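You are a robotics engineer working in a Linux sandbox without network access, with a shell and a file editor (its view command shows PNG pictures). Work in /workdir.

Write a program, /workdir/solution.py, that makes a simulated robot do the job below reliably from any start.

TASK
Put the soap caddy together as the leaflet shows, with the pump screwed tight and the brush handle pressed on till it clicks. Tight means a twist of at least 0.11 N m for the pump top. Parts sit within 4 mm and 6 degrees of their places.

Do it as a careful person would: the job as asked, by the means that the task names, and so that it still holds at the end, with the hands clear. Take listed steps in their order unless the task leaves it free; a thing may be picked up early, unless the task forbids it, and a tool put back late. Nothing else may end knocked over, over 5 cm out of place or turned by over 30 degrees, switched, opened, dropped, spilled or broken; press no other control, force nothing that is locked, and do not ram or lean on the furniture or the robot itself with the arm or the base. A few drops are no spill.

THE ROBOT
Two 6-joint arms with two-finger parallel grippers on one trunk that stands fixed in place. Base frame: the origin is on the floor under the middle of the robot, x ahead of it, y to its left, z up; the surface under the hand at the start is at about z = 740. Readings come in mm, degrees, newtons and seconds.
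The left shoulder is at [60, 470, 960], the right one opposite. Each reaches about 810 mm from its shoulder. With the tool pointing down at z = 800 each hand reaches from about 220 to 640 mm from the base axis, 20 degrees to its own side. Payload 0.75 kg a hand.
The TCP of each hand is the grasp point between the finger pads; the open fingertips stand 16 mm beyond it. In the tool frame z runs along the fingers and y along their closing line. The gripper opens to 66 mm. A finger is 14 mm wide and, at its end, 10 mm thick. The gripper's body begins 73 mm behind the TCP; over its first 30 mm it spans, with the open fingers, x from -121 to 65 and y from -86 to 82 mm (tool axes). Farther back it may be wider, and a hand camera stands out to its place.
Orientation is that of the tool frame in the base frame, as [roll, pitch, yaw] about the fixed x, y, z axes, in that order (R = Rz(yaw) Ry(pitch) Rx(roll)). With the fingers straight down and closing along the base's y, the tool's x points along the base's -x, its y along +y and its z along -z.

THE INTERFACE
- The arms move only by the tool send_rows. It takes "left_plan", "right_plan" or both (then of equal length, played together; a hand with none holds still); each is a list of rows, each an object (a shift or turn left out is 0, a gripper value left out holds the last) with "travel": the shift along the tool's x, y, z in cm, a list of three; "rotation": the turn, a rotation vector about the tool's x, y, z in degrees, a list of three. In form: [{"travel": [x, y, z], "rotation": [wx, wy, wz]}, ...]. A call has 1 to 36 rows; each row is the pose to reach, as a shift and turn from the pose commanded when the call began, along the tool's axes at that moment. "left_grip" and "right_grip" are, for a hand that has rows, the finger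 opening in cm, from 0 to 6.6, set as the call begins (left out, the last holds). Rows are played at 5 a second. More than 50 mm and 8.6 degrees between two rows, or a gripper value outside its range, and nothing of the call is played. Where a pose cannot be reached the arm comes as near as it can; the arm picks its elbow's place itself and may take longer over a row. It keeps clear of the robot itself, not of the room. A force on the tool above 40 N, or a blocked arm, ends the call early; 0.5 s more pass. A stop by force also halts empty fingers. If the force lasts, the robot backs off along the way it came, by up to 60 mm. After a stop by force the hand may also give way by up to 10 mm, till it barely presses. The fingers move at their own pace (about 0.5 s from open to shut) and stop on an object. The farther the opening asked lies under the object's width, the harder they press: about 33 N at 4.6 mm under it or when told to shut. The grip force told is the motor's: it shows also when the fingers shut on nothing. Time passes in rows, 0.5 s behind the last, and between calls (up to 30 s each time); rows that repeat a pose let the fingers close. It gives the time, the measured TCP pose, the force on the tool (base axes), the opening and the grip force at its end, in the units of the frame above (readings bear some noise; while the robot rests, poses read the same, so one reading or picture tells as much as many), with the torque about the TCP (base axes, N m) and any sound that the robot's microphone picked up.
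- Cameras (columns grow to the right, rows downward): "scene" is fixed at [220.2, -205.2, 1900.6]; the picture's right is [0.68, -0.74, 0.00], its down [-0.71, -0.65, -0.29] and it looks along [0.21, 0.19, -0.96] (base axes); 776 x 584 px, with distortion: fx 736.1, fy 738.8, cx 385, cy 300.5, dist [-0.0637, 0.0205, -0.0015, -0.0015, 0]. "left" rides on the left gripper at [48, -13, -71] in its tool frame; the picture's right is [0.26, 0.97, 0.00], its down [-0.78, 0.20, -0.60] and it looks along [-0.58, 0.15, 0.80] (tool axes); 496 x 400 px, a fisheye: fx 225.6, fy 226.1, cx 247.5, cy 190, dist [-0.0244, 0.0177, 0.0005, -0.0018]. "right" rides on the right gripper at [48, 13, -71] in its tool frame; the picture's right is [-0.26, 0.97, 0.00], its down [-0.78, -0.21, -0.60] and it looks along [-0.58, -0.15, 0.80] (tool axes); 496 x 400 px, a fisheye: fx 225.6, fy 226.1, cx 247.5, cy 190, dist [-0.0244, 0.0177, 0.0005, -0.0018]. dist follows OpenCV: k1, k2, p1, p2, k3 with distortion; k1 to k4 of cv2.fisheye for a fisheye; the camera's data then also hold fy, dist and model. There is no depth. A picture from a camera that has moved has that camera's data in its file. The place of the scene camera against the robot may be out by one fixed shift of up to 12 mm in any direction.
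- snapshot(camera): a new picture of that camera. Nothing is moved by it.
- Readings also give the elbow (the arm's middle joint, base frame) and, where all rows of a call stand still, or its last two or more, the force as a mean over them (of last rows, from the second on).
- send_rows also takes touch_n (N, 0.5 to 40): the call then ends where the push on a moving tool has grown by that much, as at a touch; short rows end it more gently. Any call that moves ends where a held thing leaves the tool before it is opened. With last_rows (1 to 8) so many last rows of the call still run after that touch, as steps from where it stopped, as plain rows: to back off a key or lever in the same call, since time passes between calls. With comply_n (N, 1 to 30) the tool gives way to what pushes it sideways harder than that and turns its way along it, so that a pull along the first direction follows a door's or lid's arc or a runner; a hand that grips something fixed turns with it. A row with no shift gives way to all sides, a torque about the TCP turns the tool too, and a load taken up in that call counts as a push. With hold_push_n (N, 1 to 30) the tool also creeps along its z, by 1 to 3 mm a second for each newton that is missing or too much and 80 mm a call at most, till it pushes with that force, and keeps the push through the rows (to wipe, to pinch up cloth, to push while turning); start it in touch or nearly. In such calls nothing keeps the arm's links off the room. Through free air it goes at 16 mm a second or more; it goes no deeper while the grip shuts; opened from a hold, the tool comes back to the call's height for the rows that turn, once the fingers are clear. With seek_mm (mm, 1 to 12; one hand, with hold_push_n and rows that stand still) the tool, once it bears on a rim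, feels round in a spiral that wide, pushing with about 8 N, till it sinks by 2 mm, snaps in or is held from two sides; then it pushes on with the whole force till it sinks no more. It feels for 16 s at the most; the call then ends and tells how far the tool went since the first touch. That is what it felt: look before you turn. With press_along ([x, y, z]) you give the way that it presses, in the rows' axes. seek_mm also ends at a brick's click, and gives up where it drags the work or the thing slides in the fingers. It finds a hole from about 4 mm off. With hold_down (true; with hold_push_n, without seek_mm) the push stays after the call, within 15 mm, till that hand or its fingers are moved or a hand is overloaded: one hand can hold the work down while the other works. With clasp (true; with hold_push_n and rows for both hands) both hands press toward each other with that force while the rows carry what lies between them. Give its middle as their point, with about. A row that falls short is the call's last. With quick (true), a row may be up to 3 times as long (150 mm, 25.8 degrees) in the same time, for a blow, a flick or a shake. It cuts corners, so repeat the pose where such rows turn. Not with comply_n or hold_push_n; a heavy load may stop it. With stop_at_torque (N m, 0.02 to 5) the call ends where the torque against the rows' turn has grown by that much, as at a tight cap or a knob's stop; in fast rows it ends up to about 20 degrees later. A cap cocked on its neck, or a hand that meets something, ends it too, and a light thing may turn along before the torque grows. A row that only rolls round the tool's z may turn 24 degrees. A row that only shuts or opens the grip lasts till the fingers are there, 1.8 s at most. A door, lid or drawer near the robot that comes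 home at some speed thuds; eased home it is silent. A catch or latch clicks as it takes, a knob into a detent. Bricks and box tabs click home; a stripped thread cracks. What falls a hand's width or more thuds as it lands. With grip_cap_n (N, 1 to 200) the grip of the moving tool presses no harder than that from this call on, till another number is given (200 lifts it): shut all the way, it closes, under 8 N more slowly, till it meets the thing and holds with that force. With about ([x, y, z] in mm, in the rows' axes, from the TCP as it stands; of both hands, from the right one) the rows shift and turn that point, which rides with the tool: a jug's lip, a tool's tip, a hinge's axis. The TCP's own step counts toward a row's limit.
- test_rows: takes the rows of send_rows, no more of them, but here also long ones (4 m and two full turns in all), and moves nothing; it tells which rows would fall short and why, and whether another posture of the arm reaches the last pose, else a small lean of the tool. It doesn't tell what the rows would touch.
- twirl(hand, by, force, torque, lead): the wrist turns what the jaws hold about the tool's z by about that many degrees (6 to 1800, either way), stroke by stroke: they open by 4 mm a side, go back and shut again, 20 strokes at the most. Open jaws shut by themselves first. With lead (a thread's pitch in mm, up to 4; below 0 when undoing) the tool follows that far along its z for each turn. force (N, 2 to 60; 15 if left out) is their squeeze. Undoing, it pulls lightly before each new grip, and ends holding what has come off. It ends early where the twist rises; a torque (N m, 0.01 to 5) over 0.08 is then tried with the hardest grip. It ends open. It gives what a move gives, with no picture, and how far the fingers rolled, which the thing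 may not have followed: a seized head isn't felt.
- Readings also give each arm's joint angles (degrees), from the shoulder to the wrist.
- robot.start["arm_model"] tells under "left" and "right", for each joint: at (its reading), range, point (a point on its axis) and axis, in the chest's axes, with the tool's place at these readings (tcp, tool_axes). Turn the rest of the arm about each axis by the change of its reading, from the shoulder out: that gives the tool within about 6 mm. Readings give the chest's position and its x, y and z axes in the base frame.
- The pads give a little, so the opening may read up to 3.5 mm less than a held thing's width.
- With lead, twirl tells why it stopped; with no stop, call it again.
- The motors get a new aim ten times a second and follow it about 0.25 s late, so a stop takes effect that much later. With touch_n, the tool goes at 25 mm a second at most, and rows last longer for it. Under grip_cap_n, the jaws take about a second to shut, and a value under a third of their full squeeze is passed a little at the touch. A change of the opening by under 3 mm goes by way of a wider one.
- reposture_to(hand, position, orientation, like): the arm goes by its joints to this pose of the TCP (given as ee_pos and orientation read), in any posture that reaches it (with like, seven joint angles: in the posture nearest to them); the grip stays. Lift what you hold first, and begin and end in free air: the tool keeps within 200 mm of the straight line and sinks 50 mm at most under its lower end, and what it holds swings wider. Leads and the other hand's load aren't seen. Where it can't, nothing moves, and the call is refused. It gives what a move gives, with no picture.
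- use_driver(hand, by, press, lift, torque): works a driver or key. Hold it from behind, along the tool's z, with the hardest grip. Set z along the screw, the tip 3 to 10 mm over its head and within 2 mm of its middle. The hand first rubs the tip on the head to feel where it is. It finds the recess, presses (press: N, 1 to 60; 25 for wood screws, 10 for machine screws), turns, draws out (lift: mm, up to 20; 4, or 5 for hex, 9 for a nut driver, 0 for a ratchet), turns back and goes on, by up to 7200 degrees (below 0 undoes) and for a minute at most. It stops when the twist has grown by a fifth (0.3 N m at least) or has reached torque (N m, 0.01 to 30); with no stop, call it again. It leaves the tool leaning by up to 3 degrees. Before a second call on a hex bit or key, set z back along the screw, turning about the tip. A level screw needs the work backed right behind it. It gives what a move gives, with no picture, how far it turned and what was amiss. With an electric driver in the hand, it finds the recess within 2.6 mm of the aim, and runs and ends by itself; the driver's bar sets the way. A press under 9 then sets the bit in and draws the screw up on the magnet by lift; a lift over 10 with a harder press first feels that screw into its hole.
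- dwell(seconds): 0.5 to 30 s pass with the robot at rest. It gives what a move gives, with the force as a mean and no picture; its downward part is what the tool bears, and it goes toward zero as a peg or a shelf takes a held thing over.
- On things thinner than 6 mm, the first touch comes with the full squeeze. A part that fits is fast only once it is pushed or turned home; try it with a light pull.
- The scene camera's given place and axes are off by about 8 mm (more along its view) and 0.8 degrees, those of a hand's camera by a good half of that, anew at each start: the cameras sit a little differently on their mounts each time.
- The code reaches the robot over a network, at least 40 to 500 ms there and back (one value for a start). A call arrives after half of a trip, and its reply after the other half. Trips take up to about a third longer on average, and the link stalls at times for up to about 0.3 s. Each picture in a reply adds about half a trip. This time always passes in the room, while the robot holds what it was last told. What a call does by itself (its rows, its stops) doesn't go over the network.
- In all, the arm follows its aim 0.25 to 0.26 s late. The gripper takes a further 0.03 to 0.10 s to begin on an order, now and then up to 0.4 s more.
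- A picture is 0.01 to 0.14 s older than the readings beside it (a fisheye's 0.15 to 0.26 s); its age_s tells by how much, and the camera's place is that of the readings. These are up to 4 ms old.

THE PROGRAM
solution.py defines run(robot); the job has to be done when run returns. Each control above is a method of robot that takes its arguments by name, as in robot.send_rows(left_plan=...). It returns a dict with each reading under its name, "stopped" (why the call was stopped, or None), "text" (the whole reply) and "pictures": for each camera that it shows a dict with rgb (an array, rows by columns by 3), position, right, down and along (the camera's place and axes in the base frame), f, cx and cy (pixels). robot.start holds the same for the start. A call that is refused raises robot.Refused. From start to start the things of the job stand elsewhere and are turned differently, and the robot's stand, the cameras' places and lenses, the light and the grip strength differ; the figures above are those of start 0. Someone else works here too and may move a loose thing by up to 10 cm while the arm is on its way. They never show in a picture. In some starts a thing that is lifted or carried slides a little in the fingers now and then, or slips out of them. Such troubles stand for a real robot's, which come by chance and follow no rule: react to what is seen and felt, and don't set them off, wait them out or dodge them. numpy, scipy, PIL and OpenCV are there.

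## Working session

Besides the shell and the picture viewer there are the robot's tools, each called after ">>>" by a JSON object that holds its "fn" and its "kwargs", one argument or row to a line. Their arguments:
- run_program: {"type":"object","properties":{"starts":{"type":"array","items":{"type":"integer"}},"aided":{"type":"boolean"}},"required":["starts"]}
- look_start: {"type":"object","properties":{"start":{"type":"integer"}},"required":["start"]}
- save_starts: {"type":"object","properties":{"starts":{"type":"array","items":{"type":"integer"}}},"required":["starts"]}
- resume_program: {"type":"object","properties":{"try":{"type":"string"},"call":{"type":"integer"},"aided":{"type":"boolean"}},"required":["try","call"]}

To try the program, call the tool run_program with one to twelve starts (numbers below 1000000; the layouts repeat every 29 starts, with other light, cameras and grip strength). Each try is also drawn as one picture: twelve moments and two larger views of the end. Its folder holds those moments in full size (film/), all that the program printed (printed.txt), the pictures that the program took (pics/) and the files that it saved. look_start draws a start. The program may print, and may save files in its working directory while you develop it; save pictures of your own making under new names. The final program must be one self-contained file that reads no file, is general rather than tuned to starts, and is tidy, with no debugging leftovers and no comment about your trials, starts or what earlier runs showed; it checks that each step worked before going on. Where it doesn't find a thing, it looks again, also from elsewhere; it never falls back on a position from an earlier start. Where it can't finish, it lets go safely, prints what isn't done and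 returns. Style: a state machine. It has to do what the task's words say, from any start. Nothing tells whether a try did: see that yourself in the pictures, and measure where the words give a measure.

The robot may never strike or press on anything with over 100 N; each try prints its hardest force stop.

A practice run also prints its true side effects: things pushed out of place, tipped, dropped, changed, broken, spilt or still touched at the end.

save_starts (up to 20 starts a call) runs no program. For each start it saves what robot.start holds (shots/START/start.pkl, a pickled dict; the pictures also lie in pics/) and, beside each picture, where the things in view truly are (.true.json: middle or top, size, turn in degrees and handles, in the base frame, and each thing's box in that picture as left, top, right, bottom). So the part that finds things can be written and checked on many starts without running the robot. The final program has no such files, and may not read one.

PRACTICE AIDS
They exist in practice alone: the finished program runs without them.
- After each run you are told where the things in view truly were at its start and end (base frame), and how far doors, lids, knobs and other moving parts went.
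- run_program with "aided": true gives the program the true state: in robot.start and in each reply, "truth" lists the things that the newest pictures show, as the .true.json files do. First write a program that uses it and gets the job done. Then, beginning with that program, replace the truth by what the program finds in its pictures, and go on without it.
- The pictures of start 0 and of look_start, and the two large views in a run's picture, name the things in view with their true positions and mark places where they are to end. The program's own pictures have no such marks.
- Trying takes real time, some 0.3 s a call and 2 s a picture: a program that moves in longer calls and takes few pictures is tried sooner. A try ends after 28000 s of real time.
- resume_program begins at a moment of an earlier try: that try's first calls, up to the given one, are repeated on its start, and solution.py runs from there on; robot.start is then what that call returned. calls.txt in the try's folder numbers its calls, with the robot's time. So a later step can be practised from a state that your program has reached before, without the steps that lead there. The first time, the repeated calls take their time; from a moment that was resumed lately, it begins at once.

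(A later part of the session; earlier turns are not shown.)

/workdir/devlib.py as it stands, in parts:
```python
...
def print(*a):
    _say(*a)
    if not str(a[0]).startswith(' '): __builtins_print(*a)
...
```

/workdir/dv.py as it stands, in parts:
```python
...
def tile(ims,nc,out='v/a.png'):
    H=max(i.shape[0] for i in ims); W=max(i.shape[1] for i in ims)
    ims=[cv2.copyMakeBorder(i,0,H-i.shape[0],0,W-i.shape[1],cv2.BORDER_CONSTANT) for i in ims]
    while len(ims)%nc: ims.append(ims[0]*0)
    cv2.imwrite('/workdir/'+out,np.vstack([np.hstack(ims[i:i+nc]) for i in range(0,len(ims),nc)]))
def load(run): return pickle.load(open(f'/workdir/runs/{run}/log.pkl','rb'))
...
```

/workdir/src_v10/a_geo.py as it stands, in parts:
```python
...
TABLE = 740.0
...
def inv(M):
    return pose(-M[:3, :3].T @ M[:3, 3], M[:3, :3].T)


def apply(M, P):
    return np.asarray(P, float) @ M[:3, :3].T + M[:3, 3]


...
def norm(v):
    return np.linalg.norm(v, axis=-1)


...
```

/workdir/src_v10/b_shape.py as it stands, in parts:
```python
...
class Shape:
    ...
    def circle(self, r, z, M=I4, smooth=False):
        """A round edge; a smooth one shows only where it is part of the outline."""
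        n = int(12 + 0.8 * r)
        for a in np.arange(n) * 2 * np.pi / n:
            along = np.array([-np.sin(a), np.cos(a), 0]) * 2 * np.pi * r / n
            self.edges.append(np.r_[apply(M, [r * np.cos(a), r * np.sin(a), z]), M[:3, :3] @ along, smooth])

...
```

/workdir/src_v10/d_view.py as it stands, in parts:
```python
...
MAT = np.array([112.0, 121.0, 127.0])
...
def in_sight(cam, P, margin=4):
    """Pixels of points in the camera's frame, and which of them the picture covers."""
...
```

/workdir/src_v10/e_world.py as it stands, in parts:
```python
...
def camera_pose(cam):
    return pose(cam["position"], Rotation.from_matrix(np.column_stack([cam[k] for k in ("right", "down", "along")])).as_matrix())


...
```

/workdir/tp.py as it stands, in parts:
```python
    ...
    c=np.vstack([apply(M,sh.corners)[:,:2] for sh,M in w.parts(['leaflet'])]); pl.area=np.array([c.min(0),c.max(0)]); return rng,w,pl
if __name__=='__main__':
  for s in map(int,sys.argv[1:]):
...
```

```bash
cd /workdir && sed -n 1,260p src/h_job.py
```

```text
from g_arm import *
# ---------------------------------------------------------------- the job

TABLE_SPOTS = [np.array([x, y]) for x in (330, 510, 690) for y in (-340, -170, 0, 170, 340)]
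TABLE_GRID = np.stack(np.meshgrid(*(np.arange(low, high, 5) for low, high in zip(*WORKSPACE))), -1)[:, :, 2]
LEAFLET_SPOTS = [np.array([x, y]) for x in (700, 820) for y in (-160, -40, 80, 200)]
OVERVIEWS = ((400, 190, 960, -35, 0), (420, 90, 930, 25, -20), (400, 170, 920, -90, 15))  # x, y, z, yaw, lean
AT_COLLAR, AT_HEAD, OVER_NOZZLE = 76.0, 94.0, 123.0  # heights of the tool along the pump
PUMP_WIDTH, PUMP_OPENING, PITCH, PUMP_HOME = {AT_COLLAR: 29.0, AT_HEAD: 21.0}, 48.0, 3.0, 41.0
SCREW_PUSH, TIGHT_PUSH, TIGHT_READING, DRAG_PUSH = 21.0, 25.0, 0.15, 8.0
STEP, MOST_LAG = 14.0, 7.0
MOST_TROUBLES, MOST_LEGS, MOST_STROKES, MOST_INSPECTIONS = 30, 12, 20, 4


class Stuck(Exception):
    """No way is left to go on with the job."""


class Job:
    """The state machine. Each state is a method that gives the next state, or None at the end.

    survey, calibrate: find the parts and the errors of the arms
    choose, examine:   take up the next step of the leaflet once the last one is seen to be done
    approach, grip, lift, carry, watch, insert, press, release, check: move one part
    drag, put_back:    slide a flat part into reach; set a badly held part down again
    wind, stroke, face: screw the pump tight and turn its nozzle to the front
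    centre:            set the finished brush in the middle of its cell
    recover, seek:     get the hands free after trouble and find what was lost
    inspect, finish:   look the caddy over, clear the hands and tell what isn't done
    """

    def __init__(self, robot):
        self.rig = Rig(robot)
        self.world, self.planner = self.rig.world, self.rig.planner
        self.todo, self.unfastened, self.hidden = list(PLACES), {"pump", "handle"}, set()
        self.failed, self.legs = [], dict.fromkeys(SHAPES, 0)
        self.name = self.leg = self.origin = self.first_sight = None
        self.troubles = self.clicks = self.nudges = self.strokes = self.tight_strokes = self.inspections = 0

    def run(self, state):
        while state:
            try:
                state = state()
            except Stuck as reason:
                print(f"Giving up: {reason}")
                state = self.finish
            except Exception as trouble:
                print(f"In {state.__name__}: {trouble}"[:160])
                print("  " + __import__("traceback").format_exc()) if not isinstance(trouble, Trouble) else None  # DEV
                self.troubles += 1
                state = self.recover if self.troubles < MOST_TROUBLES else None if state == self.finish else self.finish

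    # -- helpers

    @property
    def hand(self):
        return self.leg.hand

    def grip_pose(self):
        """Where the tool is to grip the part."""
        return self.world.where(self.name) @ self.leg.grip.tool

    def held_grip(self):
        """The grip as it has turned out."""
        return self.leg.grip._replace(tool=inv(self.world.where(self.name)) @ self.world.where(self.hand))

    def goal(self):
        """Where the part is to end; a round one may stay turned as it is."""
        goal = self.planner.goal(self.leg.place)
        if self.leg.place.turns == ROUND:
            return goal @ pose(R=rot_z(heading(goal[:3, :3].T @ self.world.where(self.name)[:3, 0])))
        return goal

    def over(self, goal, height):
        """The tool's pose that holds the part so high over a goal."""
        return shifted(goal, height * UP) @ self.held_grip().tool

    def height(self):
        """How high the part is over its goal."""
        return between(self.goal(), self.world.where(self.name))[2]

    def has_slid(self):
        return norm(between(self.leg.grip.tool, self.held_grip().tool)) > 7

    def clicked(self):
        """Whether the part is the handle, and has been heard to snap onto the head."""
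        if self.name == "handle" and self.leg.place.holder and self.rig.clicks > self.clicks:
            self.unfastened.discard("handle")
        return self.name == "handle" and "handle" not in self.unfastened

    def join_brush(self):
        """Enters the brush as one piece that stands upright where its handle is."""
        handle, floor = self.world.where("handle"), self.planner.goal(PLACES["head"])[2, 3]
        head = pose([*handle[:2, 3], floor], rot_z(heading(handle[:3, 0])))
        self.world.put("head", head, "frame", [1.5, 1.5, 0.3, 0.3, 0.3, 1])
        self.world.put("handle", head @ PLACES["handle"].seat, "head", [0.2, 0.2, 0.3, 0.3, 0.3, 1])

    def look_at_load(self, hand):
        """Looks how a part hangs in the fingers. A pump that rises from the thread brings the bottle along."""
        world, views = self.world, self.rig.views(hand)
        if world.held(hand) == "pump" and norm(self.planner.miss("pump")[:2]) < 40:
            poses = [world.where("pump") @ pose(turns * PITCH * UP) @ inv(PLACES["pump"].seat) for turns in (0, 2.5)]
            if world.adopt(views, "bottle", poses, hand, [2, 1.5, 3, 2, 2, 2], FAIR_FIT):
                world.put("pump", world.where("pump"), "bottle", [1, 1, 1, 1, 1, 5])
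        self.rig.observe(views, world.held(hand))

    def sense(self, *names):
        """Looks at the part and at what takes it. Those that are named have to be found."""
        holder = self.leg.place.holder
        beside = [name for name in (holder, self.name) if name and name not in names]
        return self.rig.look((self.hand, other(self.hand))[:2 if holder else 1], *filter(None, names), beside=beside)

    def jolt(self):
        """Allows for what takes the part having shifted in its own guides."""
        holder = self.leg.place.holder
        if holder in PLACES and holder in self.world.base:
            self.world.loosen(holder, np.array([1, 1, 0.1, 0.3, 0.3, 0.3]) * PLACES[holder].play / 4)

    def lower(self, top, bottom):
        """Lowers the part step by step, and stops if it lags behind."""
        for height in np.linspace(top, bottom, 1 + int(np.ceil((top - bottom) / STEP)))[1:]:
            self.rig.line(self.hand, self.over(self.goal(), height), 4, touching=True)
            print("  lowered", round(height, 1), self.planner.miss(self.name))  # DEV
            if self.height() > max(height + MOST_LAG, 4):
                raise Trouble(f"the {self.name} catches")

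    def wanted(self):
        """The lost parts, but for those that may still come to light as others are cleared away before their turn."""
        return [name for name in self.world.lost if name not in self.hidden or name in self.todo[:1]]

    def take_stock(self):
        """Lists the steps that aren't done, as far as is known."""
        seated = [name for name in PLACES if self.world.root(name) not in HANDS and name in self.world.known() and self.planner.seated(name)]
        for name in seated:
            if self.world.holder[name] != PLACES[name].holder:
                self.planner.settle(name)
        self.todo = [name for name in PLACES if name not in seated or name in self.unfastened]

    def review(self, scene):
        """Follows the things on the table that the scene camera doesn't see in their places any more."""
        world = self.world
        for name in world.known():
            if world.holder[name] is None and name != "leaflet" and world.shows(scene, name):
                share = world.fit(scene, name)[0]
                print("   review", name, round(share, 2)) if share < 0.7 else None  # DEV
                if share < GOOD_FIT and world.find(scene, name, [apply(world.where(name), SHAPES[name].middle)[:2]], 130, 0.8):
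                    print(f"The {name} has moved.")

    def overviews(self):
        """Takes pictures of the table with each hand's camera from a few sides, one at a time."""
        for hand, side in zip(HANDS, (1, -1)):
            for x, y, z, yaw, lean in OVERVIEWS:
                self.rig.park(other(hand))
                self.rig.travel(hand, inverse(hand, pose((x, side * y, z), rot_z(side * yaw) @ rot_y(lean) @ DOWN)))
                yield from self.rig.views(hand)
        self.rig.park(*HANDS)

    def look_closely(self, name, M, scene, shun, least):
        """Searches for a part around a pose with the hands' cameras. Gives whether that share of its edges was found."""
        views = self.rig.look_around(name, M, shun)
        self.rig.observe(views)
        return self.world.search_around([scene] + views, name, M, least)

    def fallen_home(self, name):
        """The place of a part that was lost over it, in a list that is empty otherwise."""
        if name not in PLACES or name not in self.world.base or PLACES[name].holder not in self.world.known():
            return []
        goal = self.planner.goal(PLACES[name])
        return [goal] if norm(between(goal, self.world.where(name))[:2]) < 60 else []

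    def plan(self):
        """The next leg for the part, or for one that lies on it."""
        world, planner, name = self.world, self.planner, self.name
        toll = 3 + 2 * self.legs[name]
        if world.holder[name] in HANDS:
            moves = Moves(planner, name, self.failed)
            return (moves.best(toll) if name == self.todo[0] else moves.detour()) or moves.aside()
        above = [(SHAPES[name], shifted(world.where(name), 10 * UP))]
        for n in self.todo[1:]:
            if n in world.known() and world.holder[n] is None and world.where(n)[2, 3] > world.where(name)[2, 3] + 4 \
                    and clearance(above, [(SHAPES[n], world.where(n))], 3) < 3:
                self.name = n
                return Moves(planner, n, self.failed).detour()
        leg = Moves(planner, name, self.failed).best(toll)
        if name == PARTITIONS[0] and all(world.holder[n] == "stand" for n in PARTITIONS):
            world.swap(*PARTITIONS)
            swapped = Moves(planner, name, self.failed).best(toll)
            if swapped and (not leg or swapped.cost < leg.cost):
                return swapped
            world.swap(*PARTITIONS)
        return leg

    # -- states: finding the parts

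    def survey(self):
        rig, world = self.rig, self.world
        for hand in HANDS:
            rig.follow(hand, [self.planner.home[hand]], WIDE)
        scene, = rig.views("scene")
        world.find(scene, "leaflet", LEAFLET_SPOTS, 75, 0.8)
        for name in RESTS:
            if name not in ("leaflet", *PARTITIONS) and not world.find(scene, name, TABLE_SPOTS, 95, 0.72):
                world.lost.append(name)
        self.first_sight = scene, world.parts()
        corners = np.vstack([self.planner.area * 0.2 + 0.8 * self.planner.area.mean(0)]
                            + [apply(M, shape.corners)[:, :2] for shape, M in world.parts(["leaflet"])])
        self.planner.area = np.array([corners.min(0), corners.max(0)])
        return self.calibrate

    def calibrate(self):
        """Shows each hand's camera the table, which tells how its arm's readings are off."""
        mounted = dict.fromkeys(HANDS, False)
        for view in self.overviews():
            mounted[view.camera] = mounted[view.camera] or self.world.find_fingers(view)
            self.rig.observe([view])
        return self.choose

    def seek(self):
        """Searches for a lost part with the scene camera, then with the hands' cameras, and looks closely at the likeliest spots."""
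        rig, world = self.rig, self.world
        self.name = name = self.wanted()[0]
        rig.park(*HANDS)
        scene, = views = rig.views("scene")
        self.review(scene)
        last, shun = [], []

        def confirmed(guesses, least=SURE_FIT):
            return any(self.look_closely(name, M, scene, shun, least) for M in distinct(name, guesses, 12))

        if name in world.base:
            scene.discount(*self.first_sight)
            last = [world.where(name)]
        first = world.sighted(scene, name, TABLE_SPOTS) + self.fallen_home(name)
        if confirmed(first + (world.hunt(views, name, *WORKSPACE, 5)[:2] + last if last else [])):
            return self.choose
        for view in self.overviews():
            rig.observe([view])
            views.append(view)
            if confirmed(world.sighted(view, name, TABLE_SPOTS)):
                return self.choose
        leads = [resting(name, RESTS[name][0][0], spot[:2], 0) for spot in itertools.islice(world.leads(views, name, TABLE_GRID), 8)]
        if confirmed(last + leads + first + world.hunt(views, name, *WORKSPACE, 5)[:2], GOOD_FIT):
            return self.choose
        if last or name not in self.todo[1:]:
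            raise Stuck(f"the {name} isn't to be found")
        self.hidden.add(name)
        return self.choose

    # -- states: moving a part

    def choose(self):
        world, planner = self.world, self.planner
        if not self.wanted():
            self.take_stock()
        if self.wanted():
            return self.seek
        if not self.todo:
            return self.inspect if self.inspections < MOST_INSPECTIONS else self.finish
        held = world.held("left") or world.held("right")
        self.name, self.leg = held or self.todo[0], None
```

```bash
cd /workdir && grep -n "area\|leaflet" src/*.py; ls runs | wc -l; ls runs/*/pics/00*_scene.png | wc -l; ls shots | wc -l; cat dv.py
```

```text
src/b_shape.py:78:        total = sum(hull.area**0.7 for hull in hulls)
src/b_shape.py:81:            area = norm(np.cross(faces[:, 1] - faces[:, 0], faces[:, 2] - faces[:, 0]))
src/b_shape.py:82:            k = random.choice(len(faces), int(240 * hull.area**0.7 / total), p=area / area.sum())
src/b_shape.py:268:def leaflet_shape():
src/b_shape.py:284:SHAPES = {"leaflet": leaflet_shape(), "dish": dish_shape(), "grid": grid_shape(), "frame": frame_shape(),
src/e_world.py:17:RESTS = {"leaflet": ([I4], range(-105, -74, 3), (4.0, 1.5)), "dish": ([I4], ANY_YAW, FLAT), "frame": ([I4], HALF_TURN, FLAT),
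src/e_world.py:349:        size = {n: self.edges(view, n, self.x, 1).length.sum() for n in self.known() if n != "leaflet"}
src/f_plan.py:136:        self.area = np.array([[250.0, -330], [600, 330]])
src/f_plan.py:155:        """Those parts, the furniture, the benches to both sides, and all room where a lost part or an unseen leaflet might stand."""
src/f_plan.py:157:        edges = max(self.area[1, 1], 330) + 60, min(self.area[0, 1], -330) - 660
src/f_plan.py:159:        wall = [(SHAPES["leaflet"], pose((self.area[1, 0] + 15, y, TABLE), rot_z(-90))) for y in (-210, 210)]
src/f_plan.py:160:        return parts + FURNITURE + benches + ([] if "leaflet" in self.world.base else wall)
src/f_plan.py:263:            middles = [self.area.mean(0) + [0, side * np.sign(SHOULDER[hand][1])] for side in (120, 240)]
src/f_plan.py:466:        random, low = self.world.random, self.planner.area[0]
src/f_plan.py:495:        return (corners > self.planner.area[0]).all() and (corners < self.planner.area[1]).all() \
src/f_plan.py:500:        random, area = self.world.random, self.planner.area + np.array([[100, 70], [0, -70]]) * (PLACES[self.name].turns == ROUND)
src/f_plan.py:501:        seats = (resting(self.name, rest, random.uniform(*area), random.uniform(0, 360)) for _ in range(4000))
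src/h_job.py:23:    choose, examine:   take up the next step of the leaflet once the last one is seen to be done
src/h_job.py:143:            if world.holder[name] is None and name != "leaflet" and world.shows(scene, name):
src/h_job.py:200:        world.find(scene, "leaflet", LEAFLET_SPOTS, 75, 0.8)
src/h_job.py:202:            if name not in ("leaflet", *PARTITIONS) and not world.find(scene, name, TABLE_SPOTS, 95, 0.72):
src/h_job.py:205:        corners = np.vstack([self.planner.area * 0.2 + 0.8 * self.planner.area.mean(0)]
src/h_job.py:206:                            + [apply(M, shape.corners)[:, :2] for shape, M in world.parts(["leaflet"])])
src/h_job.py:207:        self.planner.area = np.array([corners.min(0), corners.max(0)])
175
236
100
import sys,pickle,json,time
sys.path.insert(0,'/workdir/src')
from b_shape import *
np.set_printoptions(precision=2,suppress=True,linewidth=200)
NAME={'bamboo grid':'grid','brush handle':'handle','brush head':'head','caddy frame':'frame','cloth rail':'rail','drip dish':'dish','parts stand':'stand','pump top':'pump','soap bottle':'bottle','bamboo partition':'partition'}
def campose(p): return pose(p['position'],Rotation.from_matrix(np.array([p['right'],p['down'],p['along']]).T).as_matrix())
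def things(s):
    seen={}
    for c in ['scene','left','right']:
        for t in json.load(open(f'/workdir/shots/{s}/pics/000_{c}.true.json'))['things']:
            if t['name'] in NAME and 'size' in t: seen[(t['name'],tuple(t['centre']))]=t
    return list(seen.values())
def start(s): return pickle.load(open(f'/workdir/shots/{s}/start.pkl','rb'))
from h_job import *
def read_q(r,h):
    q=np.array(r[h+'_joint angles'])[[0,1,3,4,5,6]]*JOINT_SIGN[h]
    p=inverse(h,pose(r[h+'_ee_pos'],Rotation.from_euler('xyz',r[h+'_orientation'],degrees=True).as_matrix()),q)
    return p if p is not None and np.abs(p-q).max()<.5 else q
def feed(w,r):
    for h in HANDS: w.read(h,read_q(r,h),r[h+'_gripper_width'])
def overlay(w,view,names,f=2,crop=None):
    im=cv2.resize(view.cam['rgb'][...,::-1],None,fx=f,fy=f,interpolation=cv2.INTER_CUBIC)
    for n in names:
        e=w.edges(view,n,w.x,3)
        if not e.count: continue
        ok=e.support(np.zeros(6),.6).max(-1)>.25
        for u,m,k in zip((e.uv+.5)*f-.5,e.normal,ok):
            t=np.array([m[1],-m[0]])*1.5; cv2.line(im,tuple(np.round((u-t)*16).astype(int)),tuple(np.round((u+t)*16).astype(int)),(255,255,0) if k else (255,0,255),1,cv2.LINE_AA,4)
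    if crop is not None: im=im[int(crop[1]*f):int(crop[3]*f),int(crop[0]*f):int(crop[2]*f)]
    return im
def tile(ims,nc,out='v/a.png'):
    H=max(i.shape[0] for i in ims); W=max(i.shape[1] for i in ims)
    ims=[cv2.copyMakeBorder(i,0,H-i.shape[0],0,W-i.shape[1],cv2.BORDER_CONSTANT) for i in ims]
    while len(ims)%nc: ims.append(ims[0]*0)
    cv2.imwrite('/workdir/'+out,np.vstack([np.hstack(ims[i:i+nc]) for i in range(0,len(ims),nc)]))
def load(run): return pickle.load(open(f'/workdir/runs/{run}/log.pkl','rb'))
Plan=Leg
def rp(r,h): return pose(r[h+'_ee_pos'],Rotation.from_euler('xyz',r[h+'_orientation'],degrees=True).as_matrix())
SPOTS=[np.array([x,y]) for x in(330,510,690) for y in(-340,-170,0,170,340)]
def truth_err(w,truth):
    o={}
    for t in truth or []:
        n=NAME.get(t['name'])
        if n=='partition' and 'size' in t:
            c=[m for m in('partition 1','partition 2') if m in w.base]
            if c: n=min(c,key=lambda m:norm(apply(w.where(m),SHAPES[m].middle)-t['centre']))
        if n in w.base and 'size' in t: o[n]=apply(w.where(n),SHAPES[n].middle)-t['centre']
    return o
import io
class _U(pickle.Unpickler):
    def persistent_load(s,n):
        if n.startswith('view:'): v=View.__new__(View); v.__dict__=_U(open(n[5:],'rb')).load(); return v
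        return globals().get(n)
def undump(b):
    o=_U(io.BytesIO(b)).load()
    for w in (o,getattr(o[0],'world',None) if isinstance(o,tuple) else None):
        if isinstance(w,World): w.x=w.x
    return o
def ck(run,n):
    import glob
    f=sorted(glob.glob(f'/workdir/runs/{run}/ck/{n}*'))[-1]
    return undump(open(f,'rb').read())[0]
def picfile(run,L,n):
    import glob
    ns=[e['n'] for e in L if e['name']=='snapshot']; k=ns.index(n)-len(ns)
    return [f for f in sorted(glob.glob(f'/workdir/runs/{run}/pics/*.png')) if '/000_' not in f][k]
def viewof(run,L,n,when='after'):
    e=[e for e in L if e['n']==n][0]; c=e['k']['camera']; cam=dict(e['r']['pictures'][c]); cam['rgb']=cv2.imread(picfile(run,L,n))[...,::-1].copy()
    w=undump(e[when]); return w,w.view(c,cam)
```

```bash
cd /workdir && export OMP_NUM_THREADS=1 OPENBLAS_NUM_THREADS=1 && cat > t47.py <<'E'
from dv import *
import glob
def cam(f):
    c=json.load(open(f.replace('.png','.json'))); c['rgb']=cv2.imread(f)[...,::-1].copy(); return c
ground = np.stack(np.meshgrid(np.arange(270.0, 620, 6), np.arange(-290.0, 300, 6), [TABLE]), -1).reshape(-1, 3)
def samples(c):
    uv,seen=in_sight(c,apply(inv(camera_pose(c)),ground))
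    return c["rgb"][uv[seen, 1].astype(int), uv[seen, 0].astype(int)] + 1.0
def old(rgb,gain):
    tint = rgb / rgb.mean(1, keepdims=True) * gain / gain.mean() - MAT / MAT.mean()
    mat = (norm(tint) < 0.1) & (rgb.mean(1) > 55) & (rgb.mean(1) < 200)
    n=mat.sum()
    if mat.sum() > 200:
        cool = tint[:, 0] - tint[:, 2]
        mat &= cool < np.percentile(cool[mat], 25) + 0.06
        gain = MAT / np.median(rgb[mat], axis=0)
    return gain,n/max(len(rgb),1)
if __name__=='__main__':
    fs=sorted(glob.glob('shots/*/pics/000_scene.png'))+sorted(glob.glob('runs/05[0-9]_start*/pics/004_scene.png'))+sorted(glob.glob('runs/047_start*/pics/004_scene.png'))
    rows=[]
    for f in fs:
        rgb=samples(cam(f)); g,n=old(rgb,np.ones(3)); g2,n2=old(rgb,g); g3,n3=old(rgb,g2)
        m=np.median(rgb,0); t=m/m.mean()-MAT/MAT.mean()
        rows.append((norm(t),f,m,t,g,n,g3,n3))
    for r in sorted(rows,key=lambda r:-r[0])[:25]: print(round(r[0],3),r[1].split('/')[1],r[2],r[3],r[4],round(r[5],2),r[6],round(r[7],2))
    print(np.percentile([r[0] for r in rows],[10,50,90]))
    print(sorted((round(float(np.abs(np.log(r[4]/r[6])).max()),3),r[1].split('/')[1]) for r in rows)[-12:])
E
python t47.py
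```

```text
0.267 134 [89. 90. 70.] [ 0.14  0.08 -0.21] [1.2 1.2 1.3] 0.34 [1.2 1.2 1.3] 0.36
0.261 34 [106. 102.  83.] [ 0.16  0.04 -0.2 ] [1.01 1.   1.07] 0.41 [1.01 1.   1.07] 0.44
0.252 5140 [96. 90. 76.] [ 0.17  0.02 -0.19] [1.05 1.11 1.14] 0.34 [1.05 1.12 1.14] 0.38
0.24 5150 [91. 91. 74.] [ 0.13  0.06 -0.19] [1.07 1.05 1.09] 0.35 [1.07 1.05 1.09] 0.36
0.229 104 [107. 105.  88.] [ 0.14  0.04 -0.18] [0.91 0.92 0.96] 0.34 [0.91 0.92 0.97] 0.36
0.213 047_start1003 [135. 129. 113.] [ 0.14  0.02 -0.16] [0.88 0.9  0.93] 0.49 [0.88 0.9  0.93] 0.5
0.211 5152 [125. 120. 105.] [ 0.14  0.02 -0.16] [0.97 0.98 1.04] 0.47 [0.97 0.98 1.04] 0.51
0.207 25 [116. 112.  98.] [ 0.13  0.02 -0.16] [0.93 0.96 0.99] 0.35 [0.93 0.96 0.99] 0.38
0.207 136 [98. 96. 83.] [ 0.13  0.03 -0.16] [1.08 1.04 1.04] 0.37 [1.08 1.04 1.04] 0.36
0.206 052_start1050 [110. 103.  93.] [ 0.15  0.   -0.15] [1.08 1.13 1.18] 0.39 [1.08 1.13 1.19] 0.41
0.206 20 [111. 108.  94.] [ 0.13  0.03 -0.16] [0.97 0.98 1.01] 0.43 [0.97 0.98 1.01] 0.43
0.204 106 [92. 86. 78.] [ 0.14 -0.   -0.14] [1.17 1.23 1.25] 0.38 [1.17 1.23 1.25] 0.41
0.203 128 [121. 118. 103.] [ 0.13  0.03 -0.15] [0.93 0.95 0.98] 0.42 [0.93 0.95 0.98] 0.43
0.203 123 [100.  96.  85.] [ 0.13  0.02 -0.15] [1.08 1.09 1.13] 0.38 [1.08 1.09 1.13] 0.4
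0.202 35 [115. 112.  98.] [ 0.13  0.03 -0.15] [0.97 0.95 0.95] 0.3 [0.97 0.95 0.95] 0.3
0.2 135 [110. 107.  94.] [ 0.13  0.02 -0.15] [1.05 1.05 1.14] 0.42 [1.06 1.06 1.15] 0.53
0.192 17 [85. 86. 74.] [ 0.11  0.04 -0.15] [1.17 1.15 1.12] 0.32 [1.17 1.15 1.12] 0.31
0.191 23 [125. 127. 109.] [ 0.11  0.05 -0.15] [0.81 0.82 0.87] 0.41 [0.81 0.82 0.87] 0.46
0.19 132 [104. 101.  90.] [ 0.12  0.02 -0.14] [0.93 0.97 1.02] 0.31 [0.93 0.98 1.03] 0.46
0.188 119 [105. 107.  92.] [ 0.1   0.05 -0.15] [0.99 0.97 0.96] 0.37 [0.99 0.97 0.96] 0.37
0.186 125 [94. 93. 82.] [ 0.11  0.03 -0.14] [1.14 1.17 1.26] 0.37 [1.17 1.2  1.28] 0.41
0.186 130 [88. 88. 77.] [ 0.11  0.04 -0.15] [1.2  1.19 1.19] 0.4 [1.2  1.19 1.19] 0.4
0.183 12 [121. 119. 106.] [ 0.12  0.02 -0.14] [0.86 0.88 0.91] 0.45 [0.86 0.88 0.92] 0.47
0.182 101 [104. 100.  91.] [ 0.12  0.01 -0.13] [1.02 1.04 1.05] 0.45 [1.02 1.04 1.05] 0.45
0.181 122 [97. 92. 85.] [ 0.13 -0.   -0.13] [1.23 1.23 1.22] 0.37 [1.23 1.23 1.22] 0.37
[0.05 0.13 0.2 ]
[(0.01, '5149'), (0.011, '113'), (0.011, '129'), (0.014, '107'), (0.016, '132'), (0.018, '38'), (0.018, '8'), (0.021, '125'), (0.046, '18'), (0.072, '052_start1051'), (0.075, '052_start1047'), (0.153, '052_start1044')]
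```

```bash
cd /workdir && export OMP_NUM_THREADS=1 OPENBLAS_NUM_THREADS=1 && cat > t48.py <<'E'
from t47 import *
fs=['runs/052_start1047/pics/004_scene.png','runs/052_start1044/pics/004_scene.png','runs/052_start1051/pics/004_scene.png','shots/18/pics/000_scene.png','shots/134/pics/000_scene.png','shots/0/pics/000_scene.png']
ims=[]
for f in fs:
    c=cam(f); rgb=samples(c); g=np.ones(3); o=[]
    for i in range(5):
        g,n=old(rgb,g); o.append((g.round(2).tolist(),round(n,2)))
    print(f,o)
    ok=(rgb.mean(1)>55)&(rgb.mean(1)<200)
    t=rgb/rgb.mean(1,keepdims=True)-MAT/MAT.mean()
    H=np.histogram2d((t[:,0]-t[:,2])[ok],(t[:,1])[ok],[150,150],[[-.4,.6],[-.25,.25]])[0]
    H=cv2.resize(np.clip(np.log1p(H.T)*55,0,255).astype(np.uint8),(480,360),interpolation=cv2.INTER_NEAREST)
    H=cv2.cvtColor(H,cv2.COLOR_GRAY2BGR); cv2.circle(H,(192,180),3,(0,0,255))
    ims.append(np.vstack([cv2.resize(c['rgb'][...,::-1],(480,360)),H]))
tile(ims,3)
E
python t48.py
```

```text
runs/052_start1047/pics/004_scene.png [([0.95, 0.88, 0.88], np.float64(0.1)), ([1.01, 0.93, 0.92], np.float64(0.1)), ([1.02, 0.94, 0.94], np.float64(0.1)), ([1.01, 0.94, 0.93], np.float64(0.1)), ([1.03, 0.95, 0.94], np.float64(0.1))]
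runs/052_start1044/pics/004_scene.png [([1.6, 1.42, 1.4], np.float64(0.17)), ([1.4, 1.23, 1.2], np.float64(0.52)), ([1.4, 1.23, 1.2], np.float64(0.51)), ([1.4, 1.23, 1.2], np.float64(0.51)), ([1.4, 1.23, 1.2], np.float64(0.51))]
runs/052_start1051/pics/004_scene.png [([1.33, 1.29, 1.19], np.float64(0.38)), ([1.26, 1.21, 1.1], np.float64(0.5)), ([1.26, 1.21, 1.1], np.float64(0.49)), ([1.26, 1.21, 1.1], np.float64(0.49)), ([1.26, 1.21, 1.1], np.float64(0.49))]
shots/18/pics/000_scene.png [([1.05, 0.98, 0.92], np.float64(0.53)), ([1.0, 0.93, 0.88], np.float64(0.47)), ([1.0, 0.94, 0.88], np.float64(0.47)), ([1.0, 0.94, 0.88], np.float64(0.47)), ([1.0, 0.94, 0.88], np.float64(0.47))]
shots/134/pics/000_scene.png [([1.2, 1.2, 1.3], np.float64(0.34)), ([1.2, 1.2, 1.3], np.float64(0.36)), ([1.2, 1.2, 1.3], np.float64(0.36)), ([1.2, 1.2, 1.3], np.float64(0.36)), ([1.2, 1.2, 1.3], np.float64(0.36))]
shots/0/pics/000_scene.png [([1.14, 1.13, 1.13], np.float64(0.48)), ([1.14, 1.13, 1.13], np.float64(0.48)), ([1.14, 1.13, 1.13], np.float64(0.48)), ([1.14, 1.13, 1.13], np.float64(0.48)), ([1.14, 1.13, 1.13], np.float64(0.48))]
```

View /workdir/v/a.png

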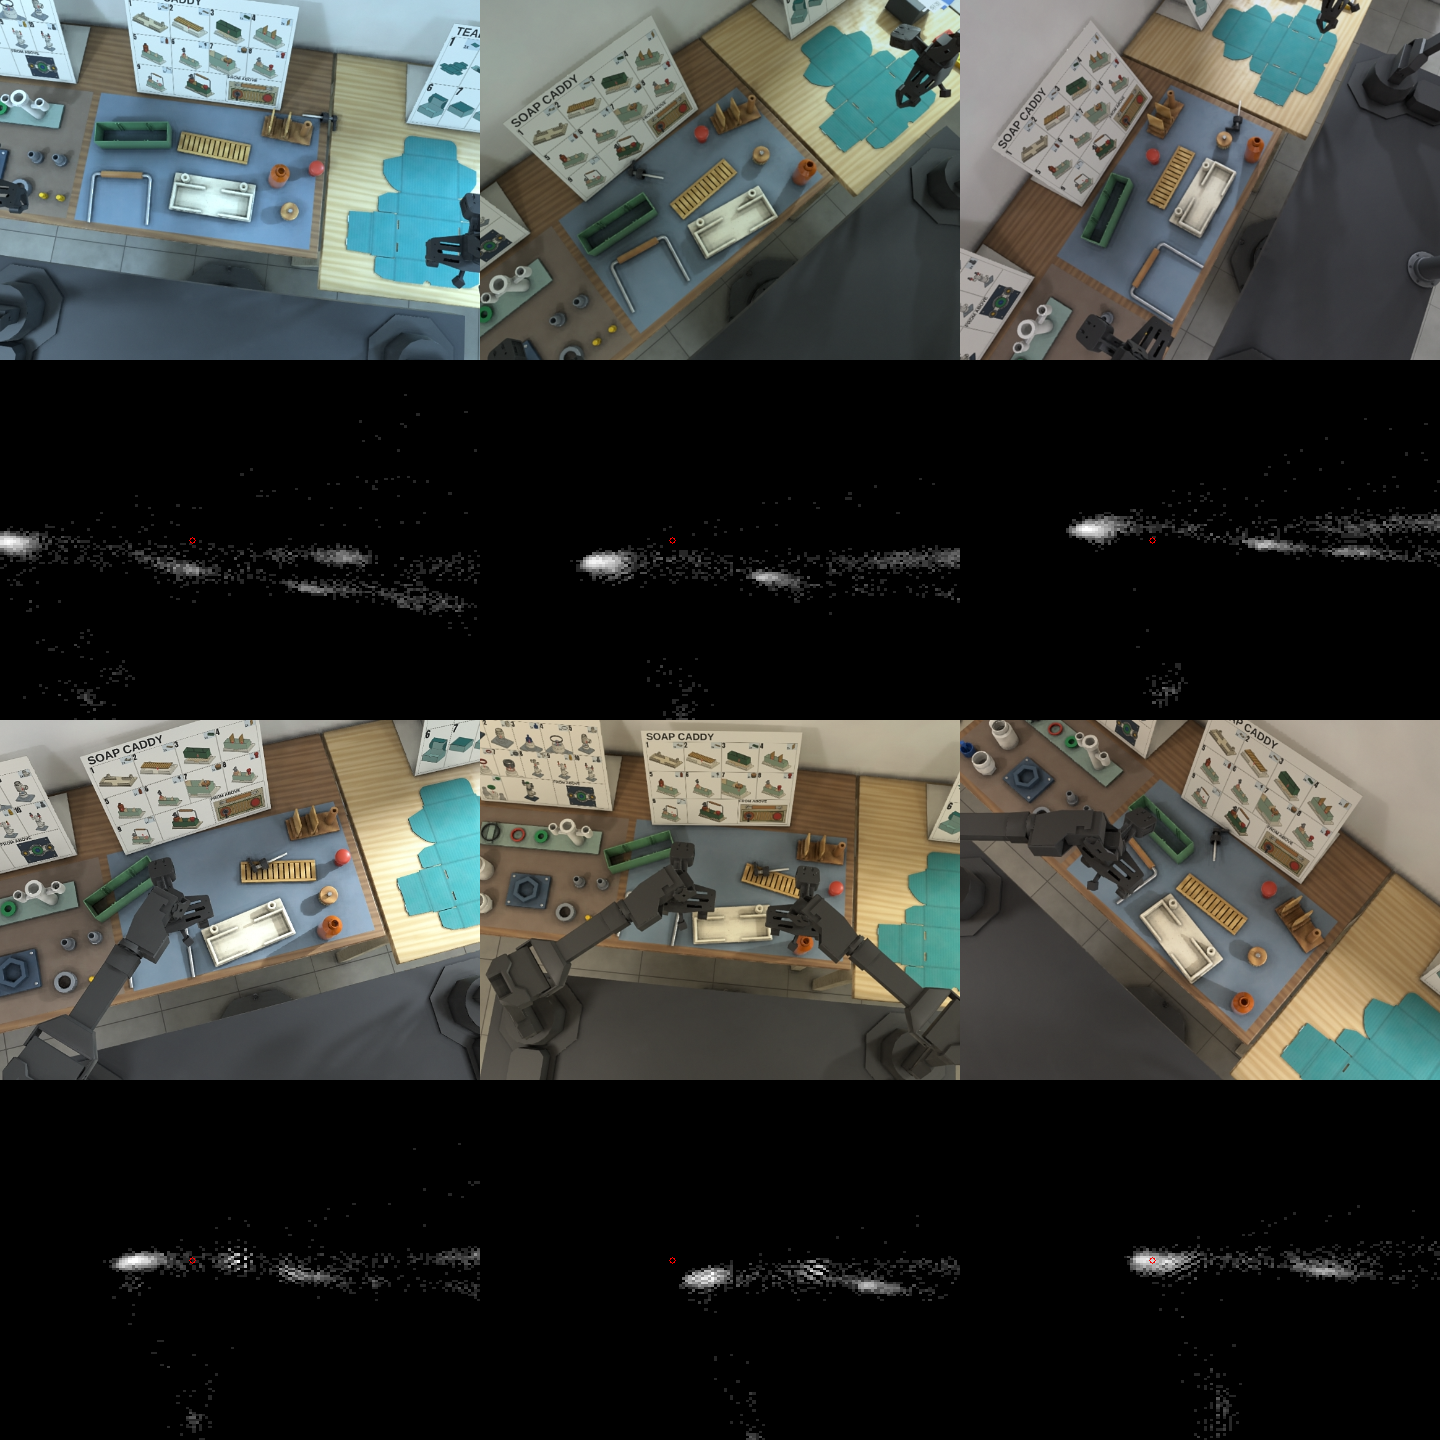

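```bash
cd /workdir && export OMP_NUM_THREADS=1 OPENBLAS_NUM_THREADS=1 && cat > t49.py <<'E'
from t47 import *
def first(rgb):
    rgb=rgb[(rgb.mean(1) > 55) & (rgb.mean(1) < 200)]
    if len(rgb)<200: return np.ones(3)
    warmth=rgb[:,0]/rgb[:,2]
    return MAT/np.median(rgb[warmth<=np.percentile(warmth,30)],axis=0)
for camera in ('scene','left','right'):
    fs=[]
    for d in sorted(glob.glob('runs/*_start*/')):
        f=[f for f in sorted(glob.glob(d+f'pics/*_{camera}.png')) if '/000_' not in f]
        if f and int(f[0].split('/')[-1].split('_')[0])<14: fs.append(f[0])
    if camera=='scene': fs+=sorted(glob.glob('shots/*/pics/000_scene.png'))
    rows=[]
    for f in fs:
        try: rgb=samples(cam(f))
        except Exception as e: continue
        g,n=old(rgb,np.ones(3)); g3,n3=old(rgb,old(rgb,old(rgb,g)[0])[0]); h,m=old(rgb,first(rgb))
        rows.append((float(np.abs(np.log(h/g3)).max()),f,g,n,g3,n3,h,m))
    print(camera,len(rows),'min share',min(r[7] for r in rows), 'old min', min(r[5] for r in rows))
    for r in sorted(rows,key=lambda r:-r[0])[:7]: print('  ',round(r[0],3),r[1],r[2],round(r[3],2),r[4],round(r[5],2),r[6],round(r[7],2))
    print('  ratio range',np.percentile([r[6][0]/r[6][2] for r in rows],[0,5,50,95,100]))
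E
python t49.py; ls runs/052_start1047/pics | head -30; grep -n "gain" src/*.py | grep -v "^src/d_view"
```

```text
scene 217 min share 0.3016606745420305 old min 0.09809964047252183
   0.634 shots/107/pics/000_scene.png [1.56 1.51 1.59] 0.22 [1.58 1.53 1.61] 0.24 [1.03 0.89 0.85] 0.44
   0.18 runs/052_start1047/pics/004_scene.png [0.95 0.88 0.88] 0.1 [1.01 0.94 0.93] 0.1 [1.14 0.91 0.77] 0.5
   0.01 shots/8/pics/000_scene.png [1.14 1.08 1.04] 0.52 [1.13 1.06 1.02] 0.41 [1.12 1.05 1.02] 0.4
   0.009 shots/120/pics/000_scene.png [0.98 1.   1.03] 0.43 [0.99 1.   1.03] 0.44 [0.98 1.   1.03] 0.43
   0.009 runs/048_start1019/pics/004_scene.png [1.11 1.09 1.11] 0.54 [1.11 1.08 1.11] 0.54 [1.11 1.08 1.1 ] 0.54
   0.008 runs/040_start31/pics/004_scene.png [1.   1.   0.99] 0.52 [1.   1.   0.99] 0.52 [1.   0.99 0.99] 0.51
   0.008 shots/118/pics/000_scene.png [1.06 1.04 1.04] 0.51 [1.06 1.04 1.04] 0.5 [1.06 1.04 1.03] 0.5
  ratio range [0.87 0.91 1.02 1.12 1.48]
left 117 min share 0.0036784025223331584 old min 0.0
   0.873 runs/040_start174/pics/007_left.png [1.72 1.7  1.76] 0.2 [1.75 1.73 1.79] 0.2 [0.9  0.8  0.75] 0.29
   0.312 runs/052_start1051/pics/007_left.png [1. 1. 1.] 0.0 [1. 1. 1.] 0.0 [0.73 0.88 0.93] 0.33
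   0.275 runs/041_start182/pics/007_left.png [0.99 1.01 1.02] 0.29 [0.99 1.01 1.02] 0.3 [0.92 0.77 0.77] 0.0
   0.145 runs/039_start165/pics/007_left.png [0.9  0.89 0.94] 0.14 [0.9  0.89 0.94] 0.15 [1.01 0.88 0.81] 0.32
   0.063 runs/046_start211/pics/007_left.png [0.81 0.86 0.91] 0.28 [0.82 0.86 0.91] 0.31 [0.78 0.82 0.86] 0.21
   0.019 runs/052_start1052/pics/007_left.png [0.85 0.83 0.82] 0.29 [0.85 0.83 0.82] 0.29 [0.84 0.82 0.8 ] 0.13
   0.008 runs/043_start192/pics/007_left.png [1.01 1.   1.03] 0.42 [1.01 1.   1.03] 0.42 [1.01 0.99 1.03] 0.42
  ratio range [0.79 0.9  1.02 1.1  1.24]
000_left.json
000_left.png
000_right.json
000_right.png
000_scene.json
000_scene.png
004_scene.json
004_scene.png
007_left.json
007_left.png
010_left.json
010_left.png
013_left.json
013_left.png
017_right.json
017_right.png
020_right.json
020_right.png
023_right.json
023_right.png
026_scene.json
026_scene.png
031_right.json
031_right.png
032_left.json
032_left.png
036_left.json
036_left.png
041_left.json
041_left.png
src/e_world.py:66:    Each part's pose is kept against its holder: the table (None), a hand or another part.
src/e_world.py:82:        self.gain = {camera: np.ones(3) for camera in ("scene", *HANDS)}
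src/e_world.py:125:        gain = self.P[:, k] @ np.linalg.inv(self.P[np.ix_(k, k)] + np.diag(sigma) ** 2)
src/e_world.py:126:        self.x = self.x + gain @ np.r_[apply(M, middle) - apply(now, middle), to_vector(M[:3, :3] @ now[:3, :3].T)]
src/e_world.py:127:        self.P = self.P - gain @ self.P[k]
src/e_world.py:243:        """The covariance of a point of one thing, and of its turn, against another thing, in the first one's axes."""
src/e_world.py:251:        view = View(camera, cam, self.eye(camera), self.arms_in_view(camera), self.gain[camera])
src/e_world.py:252:        self.gain[camera] = view.gain
src/e_world.py:548:    def regain(self, views, name):
src/e_world.py:559:        if holder and root in self.known() and all(self.refine(view, root) < GOOD_FIT for view in views) and self.regain(views, root):
src/f_plan.py:179:        """How a part lies against its place, turned as near as may be: its shift where it enters its guide, and its turn."""
src/f_plan.py:280:        keep_off are things to come, which it leaves room for and looks past; shun are postures not to take again.
src/g_arm.py:58:            gain = self.P @ H.T @ np.linalg.inv(spread)
src/g_arm.py:59:            self.x, self.P = self.x + gain @ miss, self.P - gain @ H @ self.P
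src/g_arm.py:256:                if not world.regain(views, name) and seen.isdisjoint(world.riders(name)):
src/h_job.py:25:    drag, put_back:    slide a flat part into reach; set a badly held part down again
src/h_job.py:441:        """Looks how the part has come to rest. The brush is gripped again if it stands off the middle of its cell."""
src/h_job.py:618:        """Looks the caddy over, and closely at the parts that don't show well; what isn't in its place is done again."""Traceback (most recent call last):
  File "/workdir/t49.py", line 19, in <module>
    print(camera,len(rows),'min share',min(r[7] for r in rows), 'old min', min(r[5] for r in rows))
                                       ~~~^^^^^^^^^^^^^^^^^^^^
ValueError: min() iterable argument is empty
```

```bash
cd /workdir && export OMP_NUM_THREADS=1 OPENBLAS_NUM_THREADS=1 && cat > t48.py <<'E'
from t47 import *
fs=['shots/107/pics/000_scene.png','runs/040_start174/pics/007_left.png','runs/052_start1051/pics/007_left.png','runs/041_start182/pics/007_left.png','runs/039_start165/pics/007_left.png','runs/046_start211/pics/007_left.png','runs/052_start1052/pics/007_left.png','runs/052_start1047/pics/007_left.png']
ims=[]
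for f in fs:
    c=cam(f); rgb=samples(c); g=np.ones(3); o=[]
    ok=(rgb.mean(1)>55)&(rgb.mean(1)<200)
    t=rgb/rgb.mean(1,keepdims=True)-MAT/MAT.mean()
    H=np.histogram2d((t[:,0]-t[:,2])[ok],(t[:,1])[ok],[150,100],[[-.6,.6],[-.25,.25]])[0]
    H=cv2.resize(np.clip(np.log1p(H.T)*55,0,255).astype(np.uint8),(400,200),interpolation=cv2.INTER_NEAREST)
    H=cv2.cvtColor(H,cv2.COLOR_GRAY2BGR); cv2.circle(H,(200,100),3,(0,0,255))
    ims.append(np.vstack([cv2.resize(c['rgb'][...,::-1],(400,320)),H]))
tile(ims,4)
E
python t48.py
```

```text
(no output)
```

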